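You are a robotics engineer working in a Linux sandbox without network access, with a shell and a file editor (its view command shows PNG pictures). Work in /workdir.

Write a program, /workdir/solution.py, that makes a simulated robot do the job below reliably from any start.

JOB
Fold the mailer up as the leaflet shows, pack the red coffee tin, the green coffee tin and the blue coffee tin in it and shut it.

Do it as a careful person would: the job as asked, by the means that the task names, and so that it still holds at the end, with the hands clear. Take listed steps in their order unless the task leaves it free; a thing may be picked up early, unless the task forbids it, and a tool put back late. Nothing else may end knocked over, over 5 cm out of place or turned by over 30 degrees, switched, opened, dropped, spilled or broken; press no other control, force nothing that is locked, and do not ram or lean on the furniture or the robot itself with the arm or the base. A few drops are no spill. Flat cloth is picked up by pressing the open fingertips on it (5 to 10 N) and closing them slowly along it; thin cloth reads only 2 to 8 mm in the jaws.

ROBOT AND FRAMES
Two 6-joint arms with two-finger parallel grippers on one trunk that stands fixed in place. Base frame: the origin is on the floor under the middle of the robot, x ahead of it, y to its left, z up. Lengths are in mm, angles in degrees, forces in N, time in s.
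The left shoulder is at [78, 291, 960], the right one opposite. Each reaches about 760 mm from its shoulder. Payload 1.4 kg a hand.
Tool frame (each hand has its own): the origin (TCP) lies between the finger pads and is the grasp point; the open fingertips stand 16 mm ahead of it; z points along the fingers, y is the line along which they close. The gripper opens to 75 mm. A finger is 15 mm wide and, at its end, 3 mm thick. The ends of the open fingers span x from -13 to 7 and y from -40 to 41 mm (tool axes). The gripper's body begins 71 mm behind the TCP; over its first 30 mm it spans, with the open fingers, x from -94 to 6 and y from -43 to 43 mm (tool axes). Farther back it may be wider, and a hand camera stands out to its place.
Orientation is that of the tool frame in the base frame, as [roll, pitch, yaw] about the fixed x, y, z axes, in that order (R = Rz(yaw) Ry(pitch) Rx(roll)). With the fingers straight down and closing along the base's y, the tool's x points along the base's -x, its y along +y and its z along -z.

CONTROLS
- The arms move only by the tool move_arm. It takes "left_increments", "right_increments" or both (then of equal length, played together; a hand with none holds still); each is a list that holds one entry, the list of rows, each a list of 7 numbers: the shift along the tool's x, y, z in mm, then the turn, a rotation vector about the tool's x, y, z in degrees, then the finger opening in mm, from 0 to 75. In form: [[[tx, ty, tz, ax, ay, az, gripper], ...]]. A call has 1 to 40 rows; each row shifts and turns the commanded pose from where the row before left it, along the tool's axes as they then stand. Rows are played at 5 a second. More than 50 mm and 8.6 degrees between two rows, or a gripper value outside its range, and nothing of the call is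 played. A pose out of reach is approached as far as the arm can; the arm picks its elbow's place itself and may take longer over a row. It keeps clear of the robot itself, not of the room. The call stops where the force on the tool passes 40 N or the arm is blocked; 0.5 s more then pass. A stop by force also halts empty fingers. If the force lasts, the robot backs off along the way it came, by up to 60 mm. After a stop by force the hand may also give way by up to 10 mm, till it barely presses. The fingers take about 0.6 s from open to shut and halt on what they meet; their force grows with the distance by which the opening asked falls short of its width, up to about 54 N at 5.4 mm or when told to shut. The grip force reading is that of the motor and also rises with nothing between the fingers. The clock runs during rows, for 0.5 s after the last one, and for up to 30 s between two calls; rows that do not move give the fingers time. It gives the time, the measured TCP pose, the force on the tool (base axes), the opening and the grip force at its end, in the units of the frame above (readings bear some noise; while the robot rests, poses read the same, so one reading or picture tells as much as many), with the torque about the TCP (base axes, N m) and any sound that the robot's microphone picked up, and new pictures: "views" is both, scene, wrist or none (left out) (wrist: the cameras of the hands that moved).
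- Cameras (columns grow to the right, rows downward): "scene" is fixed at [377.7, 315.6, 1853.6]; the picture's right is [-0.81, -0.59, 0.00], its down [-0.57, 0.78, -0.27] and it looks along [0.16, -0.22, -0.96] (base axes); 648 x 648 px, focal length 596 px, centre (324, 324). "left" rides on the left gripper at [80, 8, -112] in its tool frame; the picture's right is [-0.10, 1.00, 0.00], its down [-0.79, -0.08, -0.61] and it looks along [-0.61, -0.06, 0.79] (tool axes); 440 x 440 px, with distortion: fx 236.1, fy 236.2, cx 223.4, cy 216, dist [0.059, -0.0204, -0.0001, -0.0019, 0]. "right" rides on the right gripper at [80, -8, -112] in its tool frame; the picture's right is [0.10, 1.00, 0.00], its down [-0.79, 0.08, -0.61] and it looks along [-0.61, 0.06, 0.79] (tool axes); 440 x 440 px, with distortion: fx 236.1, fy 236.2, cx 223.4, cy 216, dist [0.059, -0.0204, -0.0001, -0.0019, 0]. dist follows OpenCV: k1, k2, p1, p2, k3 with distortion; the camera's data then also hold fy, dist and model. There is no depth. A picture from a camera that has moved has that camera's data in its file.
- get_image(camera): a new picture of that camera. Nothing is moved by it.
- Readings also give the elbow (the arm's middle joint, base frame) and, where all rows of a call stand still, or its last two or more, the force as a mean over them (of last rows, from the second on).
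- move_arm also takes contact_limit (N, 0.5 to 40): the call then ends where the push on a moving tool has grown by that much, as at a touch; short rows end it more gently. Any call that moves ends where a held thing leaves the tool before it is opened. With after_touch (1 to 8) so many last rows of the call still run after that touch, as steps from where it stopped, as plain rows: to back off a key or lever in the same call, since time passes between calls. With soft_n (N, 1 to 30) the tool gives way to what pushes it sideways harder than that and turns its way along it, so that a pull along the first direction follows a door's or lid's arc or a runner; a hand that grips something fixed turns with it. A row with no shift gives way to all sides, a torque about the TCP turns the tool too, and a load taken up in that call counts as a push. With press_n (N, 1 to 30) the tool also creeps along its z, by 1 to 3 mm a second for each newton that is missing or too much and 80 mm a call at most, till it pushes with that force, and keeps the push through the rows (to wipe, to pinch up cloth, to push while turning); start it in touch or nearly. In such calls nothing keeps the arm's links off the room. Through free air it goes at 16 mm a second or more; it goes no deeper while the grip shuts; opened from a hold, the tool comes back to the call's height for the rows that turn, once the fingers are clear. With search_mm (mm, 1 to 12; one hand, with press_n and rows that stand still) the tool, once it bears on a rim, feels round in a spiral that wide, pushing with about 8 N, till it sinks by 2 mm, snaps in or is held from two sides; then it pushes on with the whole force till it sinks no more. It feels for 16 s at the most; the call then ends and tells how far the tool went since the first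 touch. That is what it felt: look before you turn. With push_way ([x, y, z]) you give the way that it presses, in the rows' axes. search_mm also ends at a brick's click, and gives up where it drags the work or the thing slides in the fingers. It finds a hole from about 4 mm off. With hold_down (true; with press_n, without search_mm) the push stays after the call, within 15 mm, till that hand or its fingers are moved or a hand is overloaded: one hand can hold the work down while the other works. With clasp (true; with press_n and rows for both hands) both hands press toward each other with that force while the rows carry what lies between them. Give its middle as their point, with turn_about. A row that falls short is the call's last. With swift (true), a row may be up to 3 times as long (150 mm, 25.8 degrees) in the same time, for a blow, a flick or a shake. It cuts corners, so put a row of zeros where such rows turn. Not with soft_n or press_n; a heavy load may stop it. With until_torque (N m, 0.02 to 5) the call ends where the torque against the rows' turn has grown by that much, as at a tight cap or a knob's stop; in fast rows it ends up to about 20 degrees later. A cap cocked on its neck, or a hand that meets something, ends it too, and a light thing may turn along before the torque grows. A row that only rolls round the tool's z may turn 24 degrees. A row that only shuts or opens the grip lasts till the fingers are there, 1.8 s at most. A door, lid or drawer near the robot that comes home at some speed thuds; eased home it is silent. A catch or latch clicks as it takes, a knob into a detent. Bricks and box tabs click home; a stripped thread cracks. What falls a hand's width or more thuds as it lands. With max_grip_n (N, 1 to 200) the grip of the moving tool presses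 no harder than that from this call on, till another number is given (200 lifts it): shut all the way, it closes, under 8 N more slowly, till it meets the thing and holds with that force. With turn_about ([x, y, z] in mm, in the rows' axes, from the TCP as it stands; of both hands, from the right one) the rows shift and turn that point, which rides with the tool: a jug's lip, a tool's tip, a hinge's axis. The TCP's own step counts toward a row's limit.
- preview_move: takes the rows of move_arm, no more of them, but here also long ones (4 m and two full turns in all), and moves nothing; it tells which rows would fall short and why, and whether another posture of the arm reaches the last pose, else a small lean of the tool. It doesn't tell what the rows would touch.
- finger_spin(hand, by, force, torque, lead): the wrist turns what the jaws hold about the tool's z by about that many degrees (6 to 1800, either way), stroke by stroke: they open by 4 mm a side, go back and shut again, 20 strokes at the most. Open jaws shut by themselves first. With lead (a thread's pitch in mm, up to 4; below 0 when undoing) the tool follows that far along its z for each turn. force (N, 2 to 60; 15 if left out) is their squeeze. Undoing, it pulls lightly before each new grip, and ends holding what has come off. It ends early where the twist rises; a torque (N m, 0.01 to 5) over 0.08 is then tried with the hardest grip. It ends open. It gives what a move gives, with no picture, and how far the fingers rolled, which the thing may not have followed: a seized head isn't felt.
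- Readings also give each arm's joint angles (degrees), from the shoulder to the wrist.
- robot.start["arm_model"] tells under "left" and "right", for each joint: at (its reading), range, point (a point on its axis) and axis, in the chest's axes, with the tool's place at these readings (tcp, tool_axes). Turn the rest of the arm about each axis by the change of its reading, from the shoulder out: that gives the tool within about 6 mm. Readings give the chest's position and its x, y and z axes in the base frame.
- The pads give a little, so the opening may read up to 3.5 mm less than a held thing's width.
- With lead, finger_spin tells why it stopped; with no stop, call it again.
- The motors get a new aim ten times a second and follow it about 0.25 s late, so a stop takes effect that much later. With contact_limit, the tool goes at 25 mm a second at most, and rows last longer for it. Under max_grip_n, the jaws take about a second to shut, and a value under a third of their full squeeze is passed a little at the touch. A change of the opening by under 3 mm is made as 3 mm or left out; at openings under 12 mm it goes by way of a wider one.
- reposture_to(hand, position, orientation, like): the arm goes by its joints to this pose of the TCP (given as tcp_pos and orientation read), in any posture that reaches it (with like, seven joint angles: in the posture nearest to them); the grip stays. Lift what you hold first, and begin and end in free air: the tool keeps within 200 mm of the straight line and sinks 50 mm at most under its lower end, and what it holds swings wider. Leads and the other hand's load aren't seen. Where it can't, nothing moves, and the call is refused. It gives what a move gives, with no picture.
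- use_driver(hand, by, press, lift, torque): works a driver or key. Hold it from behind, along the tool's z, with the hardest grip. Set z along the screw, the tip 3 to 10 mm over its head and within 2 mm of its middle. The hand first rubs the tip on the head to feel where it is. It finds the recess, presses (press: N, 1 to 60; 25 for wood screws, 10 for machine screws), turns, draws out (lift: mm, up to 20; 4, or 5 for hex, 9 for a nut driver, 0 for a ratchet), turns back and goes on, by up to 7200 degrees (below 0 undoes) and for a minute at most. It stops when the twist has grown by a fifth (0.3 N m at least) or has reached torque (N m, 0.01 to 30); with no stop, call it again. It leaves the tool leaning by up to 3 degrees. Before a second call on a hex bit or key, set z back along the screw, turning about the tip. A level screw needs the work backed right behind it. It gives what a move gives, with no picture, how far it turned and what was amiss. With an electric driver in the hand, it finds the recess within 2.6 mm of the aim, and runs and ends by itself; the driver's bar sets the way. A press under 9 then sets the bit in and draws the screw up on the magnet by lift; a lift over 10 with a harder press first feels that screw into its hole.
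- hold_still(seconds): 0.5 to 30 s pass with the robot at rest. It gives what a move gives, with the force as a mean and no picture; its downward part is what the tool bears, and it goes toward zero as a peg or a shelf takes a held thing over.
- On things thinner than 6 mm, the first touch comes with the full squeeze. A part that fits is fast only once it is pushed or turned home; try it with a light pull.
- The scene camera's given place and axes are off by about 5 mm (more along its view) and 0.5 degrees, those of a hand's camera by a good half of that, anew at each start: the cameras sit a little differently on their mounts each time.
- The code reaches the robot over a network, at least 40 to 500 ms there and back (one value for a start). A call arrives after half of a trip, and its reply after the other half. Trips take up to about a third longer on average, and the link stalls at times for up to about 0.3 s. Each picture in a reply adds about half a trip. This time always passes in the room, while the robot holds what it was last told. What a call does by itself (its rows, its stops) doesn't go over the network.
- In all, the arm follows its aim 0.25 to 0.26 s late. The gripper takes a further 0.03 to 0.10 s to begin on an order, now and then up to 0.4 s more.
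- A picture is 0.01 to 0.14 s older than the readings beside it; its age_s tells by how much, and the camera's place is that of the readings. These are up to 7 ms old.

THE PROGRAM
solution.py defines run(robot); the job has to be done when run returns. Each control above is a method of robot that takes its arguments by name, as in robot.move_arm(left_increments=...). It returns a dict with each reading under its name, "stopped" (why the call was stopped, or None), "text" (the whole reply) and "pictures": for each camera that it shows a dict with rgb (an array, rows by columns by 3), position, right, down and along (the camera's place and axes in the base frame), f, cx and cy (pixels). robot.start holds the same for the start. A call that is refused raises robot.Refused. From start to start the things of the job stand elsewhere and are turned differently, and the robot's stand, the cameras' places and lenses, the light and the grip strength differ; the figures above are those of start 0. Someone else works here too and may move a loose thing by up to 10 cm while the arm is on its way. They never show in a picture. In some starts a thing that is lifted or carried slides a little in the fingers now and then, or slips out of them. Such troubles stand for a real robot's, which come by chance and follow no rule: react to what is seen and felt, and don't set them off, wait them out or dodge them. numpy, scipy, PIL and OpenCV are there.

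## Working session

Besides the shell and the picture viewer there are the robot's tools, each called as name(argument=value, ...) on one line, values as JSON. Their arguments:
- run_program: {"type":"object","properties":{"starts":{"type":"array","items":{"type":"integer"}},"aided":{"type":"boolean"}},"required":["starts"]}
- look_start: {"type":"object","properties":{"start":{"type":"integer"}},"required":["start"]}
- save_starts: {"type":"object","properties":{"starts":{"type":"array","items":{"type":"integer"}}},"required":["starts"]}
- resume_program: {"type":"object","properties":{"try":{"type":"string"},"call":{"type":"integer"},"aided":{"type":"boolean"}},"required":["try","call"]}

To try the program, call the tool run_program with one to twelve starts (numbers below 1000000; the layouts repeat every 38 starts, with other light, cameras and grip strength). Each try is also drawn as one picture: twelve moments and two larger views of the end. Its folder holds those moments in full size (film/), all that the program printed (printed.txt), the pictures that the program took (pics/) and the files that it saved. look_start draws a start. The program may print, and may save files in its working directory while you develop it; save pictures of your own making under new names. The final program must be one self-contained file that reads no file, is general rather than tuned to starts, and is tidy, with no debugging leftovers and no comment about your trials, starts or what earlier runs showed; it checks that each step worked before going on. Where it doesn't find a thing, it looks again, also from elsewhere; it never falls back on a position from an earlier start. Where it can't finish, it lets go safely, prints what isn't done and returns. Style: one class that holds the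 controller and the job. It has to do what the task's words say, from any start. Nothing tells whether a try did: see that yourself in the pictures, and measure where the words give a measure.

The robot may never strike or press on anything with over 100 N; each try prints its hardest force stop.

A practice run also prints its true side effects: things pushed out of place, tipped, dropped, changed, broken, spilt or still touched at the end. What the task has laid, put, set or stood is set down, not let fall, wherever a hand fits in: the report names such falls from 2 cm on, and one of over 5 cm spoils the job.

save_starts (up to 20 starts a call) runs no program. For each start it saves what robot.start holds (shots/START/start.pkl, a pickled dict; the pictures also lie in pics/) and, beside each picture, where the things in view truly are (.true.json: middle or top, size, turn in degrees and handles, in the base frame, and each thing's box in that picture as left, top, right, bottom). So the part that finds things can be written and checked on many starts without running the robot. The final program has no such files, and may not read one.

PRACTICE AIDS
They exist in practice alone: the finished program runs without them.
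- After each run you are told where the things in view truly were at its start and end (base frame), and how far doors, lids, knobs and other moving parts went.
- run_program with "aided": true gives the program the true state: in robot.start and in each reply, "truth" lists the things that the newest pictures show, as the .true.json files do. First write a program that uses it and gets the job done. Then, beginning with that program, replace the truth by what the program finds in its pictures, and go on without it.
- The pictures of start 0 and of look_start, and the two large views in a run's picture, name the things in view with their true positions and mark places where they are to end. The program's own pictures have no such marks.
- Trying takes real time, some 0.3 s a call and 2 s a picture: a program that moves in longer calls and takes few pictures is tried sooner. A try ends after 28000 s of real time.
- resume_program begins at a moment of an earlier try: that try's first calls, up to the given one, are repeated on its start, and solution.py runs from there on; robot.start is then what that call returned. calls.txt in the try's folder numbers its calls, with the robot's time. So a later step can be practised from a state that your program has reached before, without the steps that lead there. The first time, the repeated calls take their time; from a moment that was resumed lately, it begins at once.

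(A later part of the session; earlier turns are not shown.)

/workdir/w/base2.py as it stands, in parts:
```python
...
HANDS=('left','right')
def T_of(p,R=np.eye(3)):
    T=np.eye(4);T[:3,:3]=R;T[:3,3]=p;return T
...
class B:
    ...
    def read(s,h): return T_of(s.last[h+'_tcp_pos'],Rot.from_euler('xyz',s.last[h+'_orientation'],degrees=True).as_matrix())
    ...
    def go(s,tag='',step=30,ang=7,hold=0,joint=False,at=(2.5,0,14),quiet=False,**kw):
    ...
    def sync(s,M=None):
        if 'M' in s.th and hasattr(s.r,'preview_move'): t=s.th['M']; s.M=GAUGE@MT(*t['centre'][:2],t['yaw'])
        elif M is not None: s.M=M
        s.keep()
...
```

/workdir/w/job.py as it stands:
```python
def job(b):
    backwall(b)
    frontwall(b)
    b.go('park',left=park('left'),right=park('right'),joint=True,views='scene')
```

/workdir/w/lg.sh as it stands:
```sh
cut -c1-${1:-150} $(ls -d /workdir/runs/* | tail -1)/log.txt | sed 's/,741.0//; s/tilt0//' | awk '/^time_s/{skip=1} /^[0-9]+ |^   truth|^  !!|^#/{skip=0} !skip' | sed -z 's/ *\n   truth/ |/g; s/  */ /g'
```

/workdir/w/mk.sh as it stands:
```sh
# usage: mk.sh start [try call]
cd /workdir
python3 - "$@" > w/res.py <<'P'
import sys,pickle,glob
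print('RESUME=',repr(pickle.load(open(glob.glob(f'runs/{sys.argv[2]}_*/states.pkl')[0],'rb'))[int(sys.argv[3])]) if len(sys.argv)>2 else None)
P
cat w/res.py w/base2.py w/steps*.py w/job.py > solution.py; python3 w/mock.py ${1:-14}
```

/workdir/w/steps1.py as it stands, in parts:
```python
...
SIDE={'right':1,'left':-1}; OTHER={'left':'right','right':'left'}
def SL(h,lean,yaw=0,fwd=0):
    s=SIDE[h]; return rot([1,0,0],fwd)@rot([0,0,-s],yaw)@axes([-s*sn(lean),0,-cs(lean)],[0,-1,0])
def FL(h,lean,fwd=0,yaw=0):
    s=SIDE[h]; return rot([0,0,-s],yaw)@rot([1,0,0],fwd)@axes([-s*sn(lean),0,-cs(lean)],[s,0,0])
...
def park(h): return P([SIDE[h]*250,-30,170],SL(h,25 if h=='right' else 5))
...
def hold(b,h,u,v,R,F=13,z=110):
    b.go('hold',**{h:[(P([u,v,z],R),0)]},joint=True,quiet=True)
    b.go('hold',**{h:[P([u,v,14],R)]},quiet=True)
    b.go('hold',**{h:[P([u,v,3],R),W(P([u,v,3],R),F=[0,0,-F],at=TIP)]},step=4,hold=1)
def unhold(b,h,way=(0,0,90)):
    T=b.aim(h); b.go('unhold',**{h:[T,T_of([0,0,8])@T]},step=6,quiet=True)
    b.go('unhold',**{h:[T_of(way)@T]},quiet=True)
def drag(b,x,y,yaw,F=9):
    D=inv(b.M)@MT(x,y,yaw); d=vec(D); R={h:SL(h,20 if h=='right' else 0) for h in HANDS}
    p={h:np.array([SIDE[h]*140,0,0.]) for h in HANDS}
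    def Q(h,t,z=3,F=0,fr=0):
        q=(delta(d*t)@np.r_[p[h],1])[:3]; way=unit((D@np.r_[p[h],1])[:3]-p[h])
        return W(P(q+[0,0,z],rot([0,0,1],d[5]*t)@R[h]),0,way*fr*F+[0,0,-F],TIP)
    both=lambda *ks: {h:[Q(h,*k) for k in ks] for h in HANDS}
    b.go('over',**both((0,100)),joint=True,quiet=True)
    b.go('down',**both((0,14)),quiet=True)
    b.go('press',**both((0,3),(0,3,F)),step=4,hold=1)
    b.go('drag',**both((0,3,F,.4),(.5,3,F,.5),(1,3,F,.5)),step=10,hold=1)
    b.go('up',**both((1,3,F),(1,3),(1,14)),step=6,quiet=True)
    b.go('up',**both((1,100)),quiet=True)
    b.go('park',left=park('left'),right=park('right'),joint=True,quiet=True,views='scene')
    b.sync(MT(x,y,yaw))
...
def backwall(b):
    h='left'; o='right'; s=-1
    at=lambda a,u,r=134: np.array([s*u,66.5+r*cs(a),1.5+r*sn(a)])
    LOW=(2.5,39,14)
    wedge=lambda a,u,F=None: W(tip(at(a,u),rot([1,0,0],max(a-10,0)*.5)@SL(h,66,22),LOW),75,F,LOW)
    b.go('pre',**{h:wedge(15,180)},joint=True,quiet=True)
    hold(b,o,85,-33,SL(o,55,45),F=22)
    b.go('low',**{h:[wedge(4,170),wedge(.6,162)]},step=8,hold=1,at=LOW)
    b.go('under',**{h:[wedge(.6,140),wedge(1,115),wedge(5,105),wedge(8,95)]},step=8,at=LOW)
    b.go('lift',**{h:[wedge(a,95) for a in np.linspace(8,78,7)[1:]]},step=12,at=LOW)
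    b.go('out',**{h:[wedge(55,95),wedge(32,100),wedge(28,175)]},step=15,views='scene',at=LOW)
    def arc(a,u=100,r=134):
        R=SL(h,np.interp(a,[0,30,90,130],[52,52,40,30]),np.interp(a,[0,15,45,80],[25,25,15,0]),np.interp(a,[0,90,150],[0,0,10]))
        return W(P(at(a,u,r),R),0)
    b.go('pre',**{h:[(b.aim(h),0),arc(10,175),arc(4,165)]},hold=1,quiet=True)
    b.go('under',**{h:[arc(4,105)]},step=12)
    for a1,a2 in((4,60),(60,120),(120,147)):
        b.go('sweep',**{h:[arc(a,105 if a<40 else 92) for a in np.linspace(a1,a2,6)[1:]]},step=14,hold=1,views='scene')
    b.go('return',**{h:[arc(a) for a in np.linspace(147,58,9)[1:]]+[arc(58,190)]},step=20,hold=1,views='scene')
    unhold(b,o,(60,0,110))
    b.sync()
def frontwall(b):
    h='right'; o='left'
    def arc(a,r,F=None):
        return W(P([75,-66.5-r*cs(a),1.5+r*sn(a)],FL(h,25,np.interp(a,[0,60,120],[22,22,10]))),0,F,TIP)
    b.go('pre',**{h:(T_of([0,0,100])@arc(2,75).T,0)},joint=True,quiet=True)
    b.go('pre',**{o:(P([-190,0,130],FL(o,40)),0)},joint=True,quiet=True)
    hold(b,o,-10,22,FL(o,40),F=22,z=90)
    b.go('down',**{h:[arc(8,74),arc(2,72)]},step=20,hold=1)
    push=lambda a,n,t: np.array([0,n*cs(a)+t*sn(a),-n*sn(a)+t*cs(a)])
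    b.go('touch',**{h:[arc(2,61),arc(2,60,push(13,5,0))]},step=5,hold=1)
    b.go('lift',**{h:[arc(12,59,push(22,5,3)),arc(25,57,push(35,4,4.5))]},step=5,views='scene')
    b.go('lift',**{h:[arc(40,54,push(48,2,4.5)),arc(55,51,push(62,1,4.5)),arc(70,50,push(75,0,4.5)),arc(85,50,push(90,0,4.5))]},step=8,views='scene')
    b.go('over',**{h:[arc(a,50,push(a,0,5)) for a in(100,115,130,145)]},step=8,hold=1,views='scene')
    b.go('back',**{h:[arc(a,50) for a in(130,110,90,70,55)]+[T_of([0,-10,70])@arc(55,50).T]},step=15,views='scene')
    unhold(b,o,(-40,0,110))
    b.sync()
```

View /workdir/w/leaf.png

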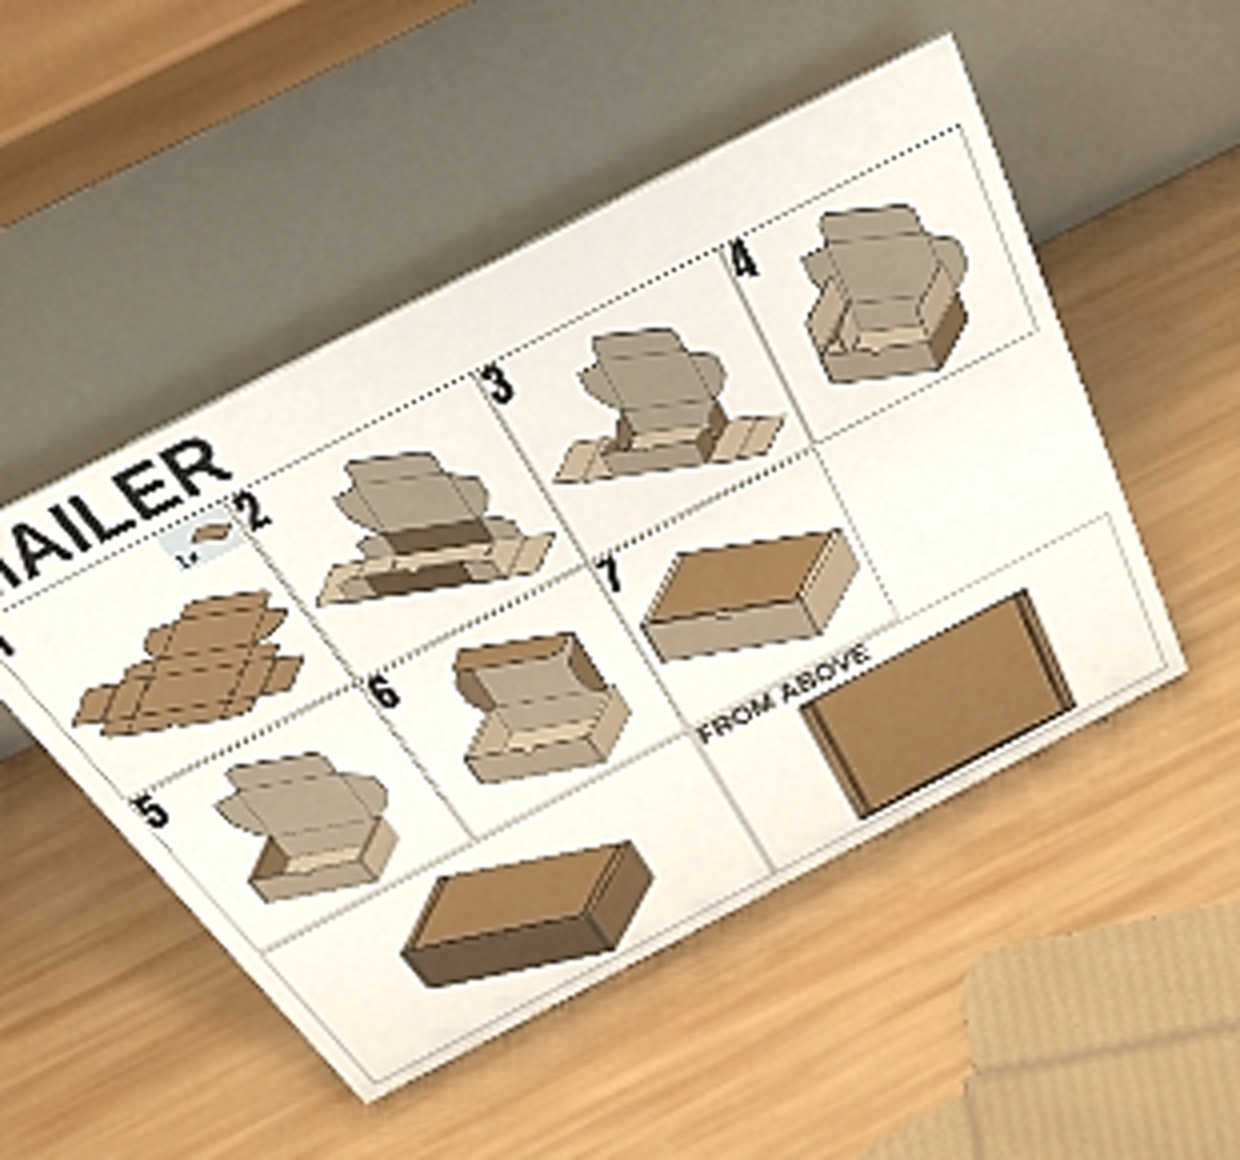

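```bash
cd /workdir; cat shots/14/pics/000_scene.true.json | python3 -c "
import json,sys
d=json.load(sys.stdin)
for t in d['things']: print(json.dumps(t)[:400])
"; sh w/mk.sh 14 024 53
```

```text
{"name": "mailer", "centre": [353.0, 66.0, 741.0], "size": [216.0, 133.0, 3.0], "yaw": -102.0, "tilt": 0, "foot_top_z": [740.0, 743.0], "box": [278, 371, 397, 515]}
{"name": "coffee tin", "centre": [488.0, -280.0, 768.0], "size": [55.0, 55.0, 37.0], "yaw": 64.0, "tilt": 0, "foot_top_z": [750.0, 787.0], "box": [366, 228, 396, 262]}
{"name": "mailer inside", "top": [357.0, 65.0, 743.0], "size": [172.0, 106.0], "yaw": -102.0}
{"name": "coffee tin", "centre": [579.0, -307.0, 768.0], "size": [55.0, 55.0, 37.0], "yaw": 73.0, "tilt": 0, "foot_top_z": [750.0, 787.0], "box": [332, 196, 361, 230]}
{"name": "coffee tin", "centre": [670.0, -334.0, 768.0], "size": [55.0, 55.0, 37.0], "yaw": 82.0, "tilt": 0, "foot_top_z": [750.0, 787.0], "box": [300, 166, 328, 199]}
{"name": "mailer front wall", "centre": [258.0, 86.0, 741.0], "moves": "turns", "axis": [0.21, 0.98, 0.0], "pivot": [288.0, 79.0, 741.0], "now": 0.0, "shut_open": [90.0, 0.0], "box": [337, 433, 435, 542]}
{"name": "mailer right front ear", "centre": [231.0, -46.0, 741.0], "handles": [[229.0, -71.0, 741.0]], "moves": "turns", "axis": [-0.98, 0.21, 0.0], "pivot": [235.0, -17.0, 741.0], "now": -0.0, "shut_open": [90.0, 0.0]}
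{"name": "mailer right outer wall", "centre": [324.0, -71.0, 741.0], "moves": "turns", "axis": [-0.98, 0.21, 0.0], "pivot": [331.0, -40.0, 741.0], "now": 0.0, "shut_open": [90.0, 0.0], "box": [363, 355, 377, 373]}
{"name": "mailer right wall top", "centre": [317.0, -106.0, 741.0], "moves": "turns", "axis": [-0.98, 0.21, 0.0], "pivot": [318.0, -102.0, 741.0], "now": 0.0, "shut_open": [90.0, 0.0]}
{"name": "mailer right inner wall", "centre": [310.0, -139.0, 741.0], "handles": [[305.0, -162.0, 741.0]], "moves": "turns", "axis": [-0.98, 0.21, 0.0], "pivot": [316.0, -109.0, 741.0], "now": 0.0, "shut_open": [90.0, 0.0]}
{"name": "mailer back wall", "centre": [449.0, 45.0, 741.0], "moves": "turns", "axis": [-0.21, -0.98, 0.0], "pivot": [418.0, 52.0, 741.0], "now": -0.0, "shut_open": [90.0, 0.0], "box": [254, 349, 361, 458]}
{"name": "mailer right back ear", "centre": [420.0, -86.0, 741.0], "handles": [[411.0, -110.0, 741.0]], "moves": "turns", "axis": [-0.98, 0.21, 0.0], "pivot": [428.0, -58.0, 741.0], "now": 0.0, "shut_open": [90.0, 0.0], "box": [337, 332, 381, 370]}
{"name": "mailer left front ear", "centre": [286.0, 217.0, 741.0], "handles": [[295.0, 241.0, 741.0]], "moves": "turns", "axis": [0.98, -0.21, 0.0], "pivot": [278.0, 189.0, 741.0], "now": -0.0, "shut_open": [90.0, 0.0], "box": [314, 515, 364, 563]}
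{"name": "mailer left outer wall", "centre": [382.0, 202.0, 741.0], "moves": "turns", "axis": [0.98, -0.21, 0.0], "pivot": [376.0, 171.0, 741.0], "now": 0.0, "shut_open": [90.0, 0.0], "box": [251, 460, 336, 546]}
{"name": "mailer left wall top", "centre": [389.0, 237.0, 741.0], "moves": "turns", "axis": [0.98, -0.21, 0.0], "pivot": [389.0, 233.0, 741.0], "now": 0.0, "shut_open": [90.0, 0.0], "box": [251, 489, 308, 547]}
{"name": "mailer left back ear", "centre": [476.0, 177.0, 741.0], "handles": [[477.0, 202.0, 741.0]], "moves": "turns", "axis": [0.98, -0.21, 0.0], "pivot": [472.0, 148.0, 741.0], "now": 0.0, "shut_open": [90.0, 0.0], "box": [235, 434, 278, 483]}
margin hold right 1 -20.0 [46 48 146 -45 -2.9 84]
margin unhold right 0 -17.9 [46 46 144 -68 -0.3 89]
margin pre right 0 -4.6 [74 13.3 123 10.1 -11.4 -26]
margin down right 0 -14.2 [74 28 129 -11.1 -11.2 -26]
margin down right 1 -14.4 [74 30 129 -12.8 -11.1 -26]
margin touch right 0 -14.5 [72 31 128 -12.9 -10.2 -28]
margin touch right 1 -9.6 [71 31 128 -14.2 -13.5 -29]
margin lift right 0 -0.6 [71 29 128 -13.3 -14.4 -30]
mock time 93
```

```bash
cd /workdir; python3 - <<'E'
s=open('w/steps1.py').read()
s=s.replace("hold(b,o,85,-33,SL(o,55,45),F=22)","hold(b,o,143,-35,SL(o,45,10),F=24)")
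s=s.replace("""    for a1,a2 in((4,60),(60,120),(120,147)):
        b.go('sweep',**{h:[arc(a,105 if a<40 else 92) for a in np.linspace(a1,a2,6)[1:]]},step=14,hold=1,views='scene')
    b.go('return',**{h:[arc(a) for a in np.linspace(147,58,9)[1:]]+[arc(58,190)]},step=20,hold=1,views='scene')""",
"""    for a1,a2 in((4,60),(60,120),(120,155),(155,170)):
        b.go('sweep',**{h:[arc(a,105 if a<40 else 88,np.interp(a,[40,90,130,160],[134,150,150,100])) for a in np.linspace(a1,a2,6)[1:]]},step=14,hold=1,views='scene')
    b.go('return',**{h:[arc(a,88,np.interp(a,[130,160],[150,100])) for a in np.linspace(170,70,11)[1:]]+[arc(70,190,150)]},step=20,hold=1,views='scene')""")
s=s.replace("hold(b,o,-10,22,FL(o,40),F=22,z=90)","hold(b,o,-10,12,FL(o,40,10),F=22,z=90)")
s=s.replace("for a in(100,115,130,145)]},step=8,hold=1,views='scene')","for a in(100,115,130,145)]},step=8,hold=1,views='scene')\n    b.go('over',**{h:[arc(a,48,push(a,0,6)) for a in(155,168)]},step=8,hold=1,views='scene')")
s=s.replace("for a in(130,110,90,70,55)]+[T_of([0,-10,70])@arc(55,50).T]","for a in(150,130,110,90,70)]+[T_of([0,-10,70])@arc(70,50).T]")
open('w/steps1.py','w').write(s)
E
sh w/mk.sh 14 024 53
```

```text
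margin return left 10 -0.7 [18.0 61 44 88 -44 19.5]
margin down right 0 -14.2 [74 28 129 -11.1 -11.2 -26]
margin down right 1 -14.4 [74 30 129 -12.8 -11.1 -26]
margin touch right 0 -14.5 [72 31 128 -12.9 -10.2 -28]
margin touch right 1 -9.6 [71 31 128 -14.2 -13.5 -29]
margin lift right 0 -0.6 [71 29 128 -13.3 -14.4 -30]
mock time 95
```

resume_program(try="runs/024_start14", call=53, aided=true)

```text
start 14: the program ran to its end; ended at 200 s after 23 calls; force stops 0; side effects: mailer is still touched; picture: runs/027_start14/film.png
truly, at the start (base frame, mm): mailer middle [353.0, 66.0, 741.0], turned -102.0 degrees; coffee tin middle [488.0, -280.0, 768.0], turned 64.0 degrees; mailer inside top [357.0, 65.0, 743.0], turned -102.0 degrees; coffee tin middle [579.0, -307.0, 768.0], turned 73.0 degrees; coffee tin middle [670.0, -334.0, 768.0], turned 82.0 degrees; mailer front wall middle [258.0, 86.0, 741.0], turned to 0.0 degrees (shut 90.0, open 0.0); mailer right front ear middle [231.0, -46.0, 741.0], turned to -0.0 degrees (shut 90.0, open 0.0); mailer right outer wall middle [324.0, -71.0, 741.0], turned to 0.0 degrees (shut 90.0, open 0.0); mailer right wall top middle [317.0, -106.0, 741.0], turned to 0.0 degrees (shut 90.0, open 0.0); mailer right inner wall middle [310.0, -139.0, 741.0], turned to 0.0 degrees (shut 90.0, open 0.0); mailer back wall middle [449.0, 45.0, 741.0], turned to -0.0 degrees (shut 90.0, open 0.0); mailer right back ear middle [420.0, -86.0, 741.0], turned to 0.0 degrees (shut 90.0, open 0.0); mailer left front ear middle [286.0, 217.0, 741.0], turned to -0.0 degrees (shut 90.0, open 0.0); mailer left outer wall middle [382.0, 202.0, 741.0], turned to 0.0 degrees (shut 90.0, open 0.0); mailer left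 wall top middle [389.0, 237.0, 741.0], turned to 0.0 degrees (shut 90.0, open 0.0); mailer left back ear middle [476.0, 177.0, 741.0], turned to 0.0 degrees (shut 90.0, open 0.0)
truly, at the end (base frame, mm): mailer middle [375.0, 127.0, 741.0], turned -92.0 degrees; coffee tin middle [488.0, -280.0, 768.0], turned 64.0 degrees; mailer inside top [379.0, 127.0, 743.0], turned -92.0 degrees; coffee tin middle [579.0, -307.0, 768.0], turned 73.0 degrees; coffee tin middle [670.0, -334.0, 768.0], turned 82.0 degrees; mailer back wall middle [473.0, 123.0, 742.0], turned to 0.0 degrees (shut 90.0, open 0.0); mailer right front ear middle [274.0, -4.0, 750.0], turned to 5.3 degrees (shut 90.0, open 0.0); mailer front wall middle [278.0, 131.0, 747.0], turned to 11.0 degrees (shut 90.0, open 0.0); mailer left outer wall middle [380.0, 267.0, 742.0], turned to 0.2 degrees (shut 90.0, open 0.0); mailer left back ear middle [477.0, 258.0, 742.0], turned to 0.1 degrees (shut 90.0, open 0.0); mailer left front ear middle [284.0, 265.0, 747.0], turned to -0.7 degrees (shut 90.0, open 0.0); mailer left wall top middle [382.0, 302.0, 742.0], turned to -1.5 degrees (shut 90.0, open 0.0); mailer right outer wall middle [369.0, -13.0, 743.0], turned to 3.5 degrees (shut 90.0, open 0.0); mailer right back ear middle [466.0, -11.0, 744.0], turned to 5.3 degrees (shut 90.0, open 0.0); mailer lid middle [569.0, 119.0, 742.0], turned to -0.0 degrees (shut 90.0, open 0.0); mailer right wall top middle [368.0, -48.0, 746.0], turned to 0.5 degrees (shut 90.0, open 0.0)
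truly, parts that move: mailer front wall turns from 90 (shut) to 0 (open) degrees: 0 at the start, 0 to 13.5 on the way, 11 at the end; mailer right front ear turns from 90 (shut) to 0 (open) degrees: -0 at the start, -0 to 5.3 on the way, 5.3 at the end; mailer right outer wall turns from 90 (shut) to 0 (open) degrees: 0 at the start, 0 to 4.5 on the way, 3.5 at the end; mailer right wall top turns from 90 (shut) to 0 (open) degrees: 0 at the start, 0 to 0.5 on the way, 0.5 at the end; mailer right inner wall turns from 90 (shut) to 0 (open) degrees: 0 at the start, 0 to 10.7 on the way, 10.7 at the end; mailer back wall turns from 90 (shut) to 0 (open) degrees: -0 at the start, -0 to 1.8 on the way, 0 at the end; mailer right back ear turns from 90 (shut) to 0 (open) degrees: 0 at the start, 0 to 5.3 on the way, 5.3 at the end; mailer left front ear turns from 90 (shut) to 0 (open) degrees: -0 at the start, -0.8 to -0 on the way, -0.7 at the end
margin return left 10 -0.7 [18.0 61 44 88 -44 19.5]
margin down right 0 -12.9 [74 29 128 -10.0 -12.2 -24]
margin down right 1 -14.3 [74 31 128 -11.6 -12.1 -25]
```

```bash
cd /workdir; sh w/lg.sh 170
```

```text
57 hold r [144 -39 3.2] e [0.6 -3.8 0.2] r [-0.8 0.6 0.3] F [-3.0 2.3 24] w 0.0 | @0,-0,0
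58 low l [-160 202 5.1] e [1.6 1.6 2.2] r [0.5 -0.3 -0.1] F [0.5 -1.3 1.0] w 74.5 | @0,-0,0
59 under l [-98 202 17.5] e [-2.8 2.5 -2.6] r [0.6 0.7 0.6] F [-2.2 2.8 -2.7] w 74.5 | @1,-0,0,tilt5 BW=2 LWG=19 RBE=4 RFE=4 ROW=4
60 lift l [-95 94 134] e [-0.1 -0.2 1.4] r [0.0 -0.0 -0.1] F [1.4 1.3 -1.7] w 74.5 | @-1,-2,1 BW=0 FW=11 LWG=15 LWT=-1 RBE=5 RFE=5 ROW=0
61 out l [-174 186 65] e [0.7 1.6 0.7] r [0.0 0.0 0.1] F [3.2 -3.4 1.6] w 74.5 | @-1,-2,1
63 under l [-111 203 8.2] e [-5.9 3.2 -2.7] r [0.8 1.3 0.4] F [-4.1 5.4 -2.4] w 0.0 | @3,5,-2,tilt3 LWG=32 ROW=3
64 sweep l [-89 136 122] e [-0.7 -0.4 -1.5] r [-0.4 -0.0 0.4] F [-0.6 0.7 -1.1] w 0.0 | @2,5,-2 LOW=-1 LWG=15 ROW=0
65 sweep l [-88 -6.7 135] e [-0.5 1.8 3.1] r [0.1 -0.6 -0.2] F [-0.5 1.6 0.0] w 0.0 | @2,5,-2 LFE=-1
66 sweep l [-88 -31 51] e [0.1 1.0 4.1] r [-0.2 -0.1 -0.0] F [-0.9 0.6 0.4] w 0.0 | @2,5,-2 RWG=1
67 sweep l [-88 -31 22] e [-0.2 1.3 3.0] r [-0.2 -0.1 0.1] F [0.1 0.4 1.6] w 0.0 | @2,5,-2 LIW=9
 !! margin return left 10 -0.7 [18.0 61 44 88 -44 19.5]
68 return l [-189 120 143] e [1.1 2.2 0.5] r [0.1 -0.1 0.3] F [0.7 0.5 0.6] w 0.0 | @2,5,-2
75 hold l [-11.4 9.4 3.5] e [-1.4 -2.6 0.5] r [-0.1 -0.1 -0.3] F [1.6 1.9 18.5] w 0.0 | @-1,1,0 LOW=0 ROW=4
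 !! margin down right 0 -12.9 [74 29 128 -10.0 -12.2 -24]
 !! margin down right 1 -14.3 [74 31 128 -11.6 -12.1 -25]
 !! down right hand out of reach, approached as far as the arm can: row 3 (row 3: the arm would meet the robot's body; short by 12.0 mm and 0.0 degrees)
76 down r [76 -142 69] e [1.0 -3.1 65] r [-0.3 0.2 -0.2] F [0.9 -0.5 0.8] w 0.0 | @-1,1,0
# calls 76
```

```bash
cd /workdir; python3 - <<'E'
s=open('w/steps1.py').read()
s=s.replace("hold(b,o,143,-35,SL(o,45,10),F=24)","hold(b,o,75,-25,SL(o,50,30),F=22)")
i=s.index("    for a1,a2 in((4,60),(60,120),(120,155)"); j=s.index("    unhold(b,o,(60,0,110))")
s=s[:i]+"""    rr=lambda a: np.interp(a,[40,90,130,160],[134,150,150,100])
    sweep=lambda a1,a2: [arc(a,105 if a<40 else 88,rr(a)) for a in np.linspace(a1,a2,int(abs(a2-a1)/12)+2)[1:]]
    b.go('sweep',**{h:sweep(4,108)},step=14,hold=1,views='scene')
    b.go('return',**{h:sweep(108,40)},step=20,hold=1,views='scene')
    unhold(b,o,(70,0,50)); b.sync()
    hold(b,o,143,-35,SL(o,45,10),F=24,z=50)
    for a1,a2 in((40,120),(120,155),(155,170)):
        b.go('sweep',**{h:sweep(a1,a2)},step=14,hold=1,views='scene')
    b.go('return',**{h:sweep(170,72)+[arc(72,180,130)]},step=20,hold=1,views='scene')
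"""+s[j:]
s=s.replace("def drag(b,x,y,yaw,F=9):","def drag(b,x,y,yaw,F=9,v0=0):").replace("p={h:np.array([SIDE[h]*140,0,0.]) for h in HANDS}","p={h:np.array([SIDE[h]*140,v0,0.]) for h in HANDS}")
open('w/steps1.py','w').write(s)
open('w/job.py','w').write("""def job(b):
    backwall(b)
    b.go('park',left=park('left'),right=park('right'),joint=True,quiet=True)
    drag(b,415,130,-90,v0=-40)
    frontwall(b)
    b.go('park',left=park('left'),right=park('right'),joint=True,views='scene')
""")
E
sh w/mk.sh 14 024 53
```

```text
mock time 132
```

resume_program(try="runs/024_start14", call=53, aided=true)

```text
start 14: the program ran to its end; ended at 262 s after 46 calls; force stops 0; side effects: none; picture: runs/028_start14/film.png
truly, at the start (base frame, mm): mailer middle [353.0, 66.0, 741.0], turned -102.0 degrees; coffee tin middle [488.0, -280.0, 768.0], turned 64.0 degrees; mailer inside top [357.0, 65.0, 743.0], turned -102.0 degrees; coffee tin middle [579.0, -307.0, 768.0], turned 73.0 degrees; coffee tin middle [670.0, -334.0, 768.0], turned 82.0 degrees; mailer front wall middle [258.0, 86.0, 741.0], turned to 0.0 degrees (shut 90.0, open 0.0); mailer right front ear middle [231.0, -46.0, 741.0], turned to -0.0 degrees (shut 90.0, open 0.0); mailer right outer wall middle [324.0, -71.0, 741.0], turned to 0.0 degrees (shut 90.0, open 0.0); mailer right wall top middle [317.0, -106.0, 741.0], turned to 0.0 degrees (shut 90.0, open 0.0); mailer right inner wall middle [310.0, -139.0, 741.0], turned to 0.0 degrees (shut 90.0, open 0.0); mailer back wall middle [449.0, 45.0, 741.0], turned to -0.0 degrees (shut 90.0, open 0.0); mailer right back ear middle [420.0, -86.0, 741.0], turned to 0.0 degrees (shut 90.0, open 0.0); mailer left front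 ear middle [286.0, 217.0, 741.0], turned to -0.0 degrees (shut 90.0, open 0.0); mailer left outer wall middle [382.0, 202.0, 741.0], turned to 0.0 degrees (shut 90.0, open 0.0); mailer left wall top middle [389.0, 237.0, 741.0], turned to 0.0 degrees (shut 90.0, open 0.0); mailer left back ear middle [476.0, 177.0, 741.0], turned to 0.0 degrees (shut 90.0, open 0.0)
truly, at the end (base frame, mm): mailer middle [463.0, 88.0, 741.0], turned -88.0 degrees; coffee tin middle [488.0, -280.0, 768.0], turned 64.0 degrees; mailer inside top [467.0, 88.0, 743.0], turned -88.0 degrees; coffee tin middle [579.0, -307.0, 768.0], turned 73.0 degrees; coffee tin middle [670.0, -334.0, 768.0], turned 82.0 degrees; mailer left inner wall middle [457.0, 297.0, 747.0], turned to 10.5 degrees (shut 90.0, open 0.0); mailer right inner wall middle [468.0, -120.0, 748.0], turned to 10.7 degrees (shut 90.0, open 0.0); mailer left wall top middle [458.0, 263.0, 742.0], turned to 0.3 degrees (shut 90.0, open 0.0); mailer left front ear middle [377.0, 221.0, 767.0], turned to -0.3 degrees (shut 90.0, open 0.0); mailer left lid wing middle [561.0, 210.0, 832.0], turned to 17.0 degrees (shut 90.0, open 0.0); mailer right wall top middle [467.0, -87.0, 742.0], turned to 0.4 degrees (shut 90.0, open 0.0); mailer right front ear middle [385.0, -49.0, 768.0], turned to 0.8 degrees (shut 90.0, open 0.0); mailer right lid wing middle [572.0, -29.0, 832.0], turned to 6.3 degrees (shut 90.0, open 0.0); mailer left outer wall middle [459.0, 228.0, 742.0], turned to 0.0 degrees (shut 90.0, open 0.0); mailer right outer wall middle [466.0, -52.0, 742.0], turned to 0.0 degrees (shut 90.0, open 0.0); mailer left back ear middle [553.0, 225.0, 754.0], turned to -1.8 degrees (shut 90.0, open 0.0)
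truly, parts that move: mailer front wall turns from 90 (shut) to 0 (open) degrees: 0 at the start, 0 to 107.5 on the way, 59.1 at the end; mailer right front ear turns from 90 (shut) to 0 (open) degrees: -0 at the start, -0 to 1 on the way, 0.8 at the end; mailer right outer wall turns from 90 (shut) to 0 (open) degrees: 0 at the start, 0 to 0.8 on the way, 0 at the end; mailer right wall top turns from 90 (shut) to 0 (open) degrees: 0 at the start, 0 to 0.5 on the way, 0.4 at the end; mailer right inner wall turns from 90 (shut) to 0 (open) degrees: 0 at the start, 0 to 10.7 on the way, 10.7 at the end; mailer back wall turns from 90 (shut) to 0 (open) degrees: -0 at the start, -0 to 115.8 on the way, 25.2 at the end; mailer right back ear turns from 90 (shut) to 0 (open) degrees: 0 at the start, -15.3 to 0 on the way, -1.9 at the end; mailer left front ear turns from 90 (shut) to 0 (open) degrees: -0 at the start, -0.3 to -0 on the way, -0.3 at the end
```

```bash
cd /workdir; sh w/lg.sh 170
```

```text
57 hold r [75 -29 2.8] e [0.2 -3.8 -0.2] r [-0.4 0.2 0.2] F [-3.0 2.2 21] w 0.0 | @0,-0,0
58 low l [-161 202 5.0] e [1.1 1.6 2.1] r [0.4 -0.1 -0.1] F [-1.5 -0.1 0.5] w 74.5 | @0,-0,0
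59 under l [-100 203 15.0] e [-5.5 4.1 -5.1] r [0.8 1.7 0.4] F [-0.9 -0.1 -1.3] w 74.8 | @1,2,-1 BW=6 L=2 LWG=26
60 lift l [-101 101 131] e [-6.2 7.0 -1.5] r [1.1 1.8 2.3] F [-1.1 3.1 -3.3] w 74.8 | @1,2,-1 BW=74 L=7 LWG=33
61 out l [-176 186 65] e [-0.5 1.4 0.8] r [0.2 0.2 0.2] F [4.1 -4.2 1.4] w 74.5 | @1,2,-1 BW=29 L=0 LWG=17
63 under l [-106 201 12.3] e [-1.0 0.5 1.4] r [0.0 -0.0 -0.0] F [-0.5 0.9 0.4] w 0.0 | @1,2,-1
64 sweep l [-95 27 142] e [-7.1 6.8 -2.5] r [1.9 1.3 -0.1] F [-2.9 3.2 0.8] w 0.0 | @3,4,-2 BW=106 L=6 LWG=23
65 return l [-89 171 90] e [-1.1 2.0 2.5] r [0.3 0.2 0.0] F [1.4 -4.2 0.9] w 0.0 | @3,4,-2 BW=57 L=2
70 hold r [145 -40 3.4] e [1.9 -4.6 0.4] r [-0.9 0.1 0.1] F [-1.8 0.4 25] w 0.0 | @2,-2,0 BW=56
71 sweep l [-87 -2.9 134] e [1.1 5.6 2.2] r [0.8 -0.6 -0.2] F [-0.2 3.1 0.3] w 0.0 | @2,-2,0 BW=116 L=5 LWG=22 RFE=1
72 sweep l [-84 -17.1 58] e [4.2 14.6 10.7] r [3.2 -2.0 0.1] F [0.6 1.9 4.9] w 0.0 | @2,-2,0 L=19 LBE=-6 RBE=-7
73 sweep l [-83 -23 32] e [5.1 8.8 13.4] r [1.8 -2.7 0.3] F [-4.7 -0.0 15.1] w 0.0 | @2,-2,0 L=48 LBE=-15 LWG=13 RBE=-15
74 return l [-180 110 127] e [0.4 3.5 1.6] r [0.2 -0.2 0.1] F [1.2 -3.9 -0.1] w 0.0 | @2,-2,0 FW=11 LBE=-4 LWG=16 RBE=-4
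80 press l [-143 -25 8.4] e [-3.3 15.2 5.4] r [3.5 0.3 0.3] F [-5.3 -5.8 25] w 0.0 
80 press r [143 -32 3.0] e [2.8 8.3 0.0] r [2.7 -0.3 0.3] F [-0.6 1.1 5.8] w 0.0 | @5,4,0 LBE=0 LOW=1 LWG=11 RWG=9
81 drag l [-154 38 2.8] e [-3.2 39 -0.2] r [8.2 0.7 -0.2] F [0.4 -3.6 7.6] w 0.0 
81 drag r [132 32 2.9] e [3.0 18.8 -0.1] r [4.8 -0.6 -0.3] F [3.5 -5.1 6.9] w 0.0 | @-6,62,-1 LOW=0 LWG=8 RWG=7 | @-6,74,2 LBE=-2 LWG=17
89 hold l [-11.1 12.2 2.6] e [-1.1 0.2 -0.4] r [0.4 -0.4 -0.1] F [0.7 0.6 22] w 0.0 | @39,8,-3 BW=25 L=79
90 down r [76 -139 6.9] e [1.2 -0.7 2.9] r [-0.2 0.2 -0.2] F [0.4 -0.1 0.8] w 0.0 | @39,8,-3
91 touch r [77 -125 6.4] e [2.2 1.7 2.8] r [0.3 -0.2 -0.5] F [-0.0 -4.5 1.9] w 0.0 | @39,8,-3
92 lift r [78 -118 26] e [3.1 0.3 -0.0] r [-0.1 -0.4 -0.7] F [2.3 -6.7 -1.0] w 0.0 | @39,8,-3 FW=29
93 lift r [81 -66 55] e [6.0 4.6 3.7] r [0.6 -0.7 -1.0] F [4.7 -6.5 3.7] w 0.0 | @38,13,-1 FW=80
94 over r [77 -48 28] e [1.8 -23 -2.2] r [-6.0 0.3 0.4] F [1.5 -11.5 5.5] w 0.0 | @38,14,-1 FW=108
95 over r [81 -55 6.7] e [5.9 -36 -4.8] r [-8.6 -0.6 0.3] F [-1.4 -7.8 8.6] w 0.0 | @38,14,-1
96 back r [76 -95 119] e [1.5 -1.1 0.3] r [-0.0 0.2 0.4] F [1.1 0.9 -2.4] w 0.0 | @37,18,1 FW=59 L=78
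99 park l [-250 -29 169] e [-0.3 0.9 -0.6] r [-0.0 -0.3 -0.3] F [-0.5 3.4 0.3] w 0.0 
99 park r [254 -30 172] e [3.7 0.2 2.4] r [0.1 -0.2 0.1] F [0.7 -5.9 -0.9] w 0.0 | @1,-0,1
# calls 99
```

```bash
cd /workdir; ls runs/028_start14/pics | tr '\n' ' '; cat w/mont.py
```

```text
073_scene.json 073_scene.png 083_scene.json 083_scene.png 086_scene.json 086_scene.png 087_scene.json 087_scene.png 094_scene.json 094_scene.png 095_scene.json 095_scene.png 096_scene.json 096_scene.png 097_scene.json 097_scene.png 108_scene.json 108_scene.png 117_scene.json 117_scene.png 118_scene.json 118_scene.png 119_scene.json 119_scene.png 120_scene.json 120_scene.png 121_scene.json 121_scene.png 124_scene.json 124_scene.png import sys,cv2,numpy as np,glob,os
def mont(files,out,cols=3,size=640):
    ims=[]
    for f in files:
        im=cv2.imread(f); s=size/max(im.shape[:2])
        im=cv2.resize(im,None,fx=s,fy=s,interpolation=cv2.INTER_CUBIC if s>1 else cv2.INTER_AREA)
        c=np.zeros((size,size,3),np.uint8); c[:im.shape[0],:im.shape[1]]=im[:size,:size]
        cv2.putText(c,os.path.basename(f)[:-4],(5,20),0,0.6,(0,255,255),2); ims.append(c)
    while len(ims)%cols: ims.append(ims[0]*0)
    cv2.imwrite(out,np.vstack([np.hstack(ims[i:i+cols]) for i in range(0,len(ims),cols)]))
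if __name__=='__main__':
    mont(sys.argv[3:],'/workdir/w/m.png',int(sys.argv[1]),int(sys.argv[2]))
```

View /workdir/runs/028_start14/film.png

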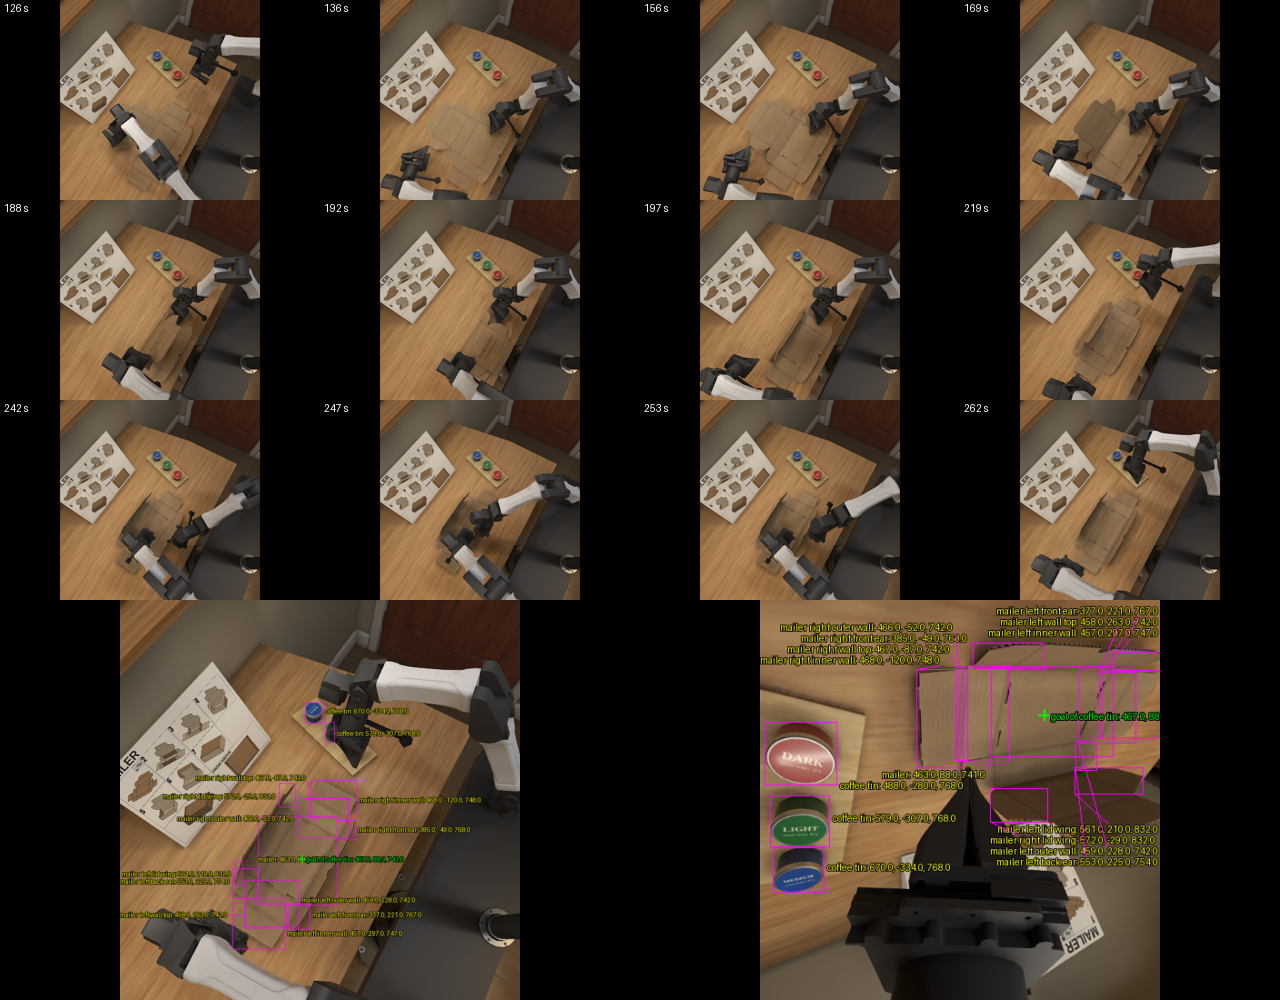

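```bash
cd /workdir; cat > w/crop.py <<'E'
"""crop.py run n1 n2 ... : zoomed crops of scene pictures round the mailer"""
import sys,cv2,glob,numpy as np
d=glob.glob(f'/workdir/runs/{sys.argv[1]}_*')[0]; fs=sorted(glob.glob(d+'/pics/*_scene.png'))
idx=[int(a) for a in sys.argv[2:]]; ims=[]
import os
x0,y0,w=map(int,os.environ.get('BOX','170,270,300').split(',')); S=int(os.environ.get('S',420))
for i in idx:
    im=cv2.resize(cv2.imread(fs[i])[y0:y0+w,x0:x0+w],(S,S),interpolation=cv2.INTER_CUBIC); im=np.clip(im*1.25,0,255).astype(np.uint8)
    cv2.putText(im,str(i),(5,20),0,.6,(0,255,255),2); ims.append(im)
c=min(len(ims),3)
while len(ims)%c: ims.append(ims[0]*0)
cv2.imwrite('/workdir/w/m.png',np.vstack([np.hstack(ims[i:i+c]) for i in range(0,len(ims),c)]))
E
python3 w/crop.py 028 4 5 6 7 8 14; python3 - <<'E'
import pickle
L=pickle.load(open('/workdir/runs/028_start14/log.pkl','rb'))
for tag,cmd,r in L:
    t={x['name'][7:]:x['now'] for x in r.get('truth') or [] if 'now' in x}
    if r.get('pictures'): print(tag,{k:t.get(k) for k in('back wall','lid','front wall','lid tuck','left back ear','left lid wing')}, r.get('sound'))
print([x['name'] for x in r['truth']])
E
```

```text
out {'back wall': 28.6, 'lid': 0.5, 'front wall': 13.5, 'lid tuck': None, 'left back ear': 0.1, 'left lid wing': 16.6} None
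sweep {'back wall': 106.5, 'lid': 6.2, 'front wall': 13.5, 'lid tuck': None, 'left back ear': 0.1, 'left lid wing': 22.7} None
return {'back wall': 57.0, 'lid': 1.9, 'front wall': 13.5, 'lid tuck': None, 'left back ear': 0.1, 'left lid wing': 22.1} None
sweep {'back wall': 115.8, 'lid': 5.2, 'front wall': None, 'lid tuck': None, 'left back ear': 0.1, 'left lid wing': 21.9} None
sweep {'back wall': None, 'lid': 19.4, 'front wall': None, 'lid tuck': None, 'left back ear': -6.1, 'left lid wing': 21.9} None
sweep {'back wall': None, 'lid': 47.5, 'front wall': None, 'lid tuck': None, 'left back ear': -15.3, 'left lid wing': 12.9} None
return {'back wall': None, 'lid': None, 'front wall': 10.9, 'lid tuck': None, 'left back ear': -4.3, 'left lid wing': 15.8} None
park {'back wall': None, 'lid': None, 'front wall': None, 'lid tuck': None, 'left back ear': -1.9, 'left lid wing': 17.0} None
lift {'back wall': 24.8, 'lid': 79.0, 'front wall': 29.4, 'lid tuck': None, 'left back ear': -1.7, 'left lid wing': 17.0} None
lift {'back wall': 25.0, 'lid': 78.5, 'front wall': 80.5, 'lid tuck': None, 'left back ear': -1.8, 'left lid wing': 17.0} None
over {'back wall': 25.0, 'lid': 78.5, 'front wall': 107.5, 'lid tuck': None, 'left back ear': -1.8, 'left lid wing': 17.0} None
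over {'back wall': 25.0, 'lid': 78.4, 'front wall': 107.5, 'lid tuck': None, 'left back ear': -1.8, 'left lid wing': 17.0} None
back {'back wall': 25.1, 'lid': 78.0, 'front wall': 59.2, 'lid tuck': None, 'left back ear': -1.8, 'left lid wing': 17.0} None
park {'back wall': None, 'lid': None, 'front wall': None, 'lid tuck': None, 'left back ear': -1.8, 'left lid wing': 17.0} None
['mailer', 'coffee tin', 'mailer inside', 'coffee tin', 'coffee tin', 'mailer left inner wall', 'mailer right inner wall', 'mailer left wall top', 'mailer left lid wing', 'mailer left front ear', 'mailer right wall top', 'mailer right front ear', 'mailer right lid wing', 'mailer left outer wall', 'mailer right outer wall', 'mailer left back ear']
```

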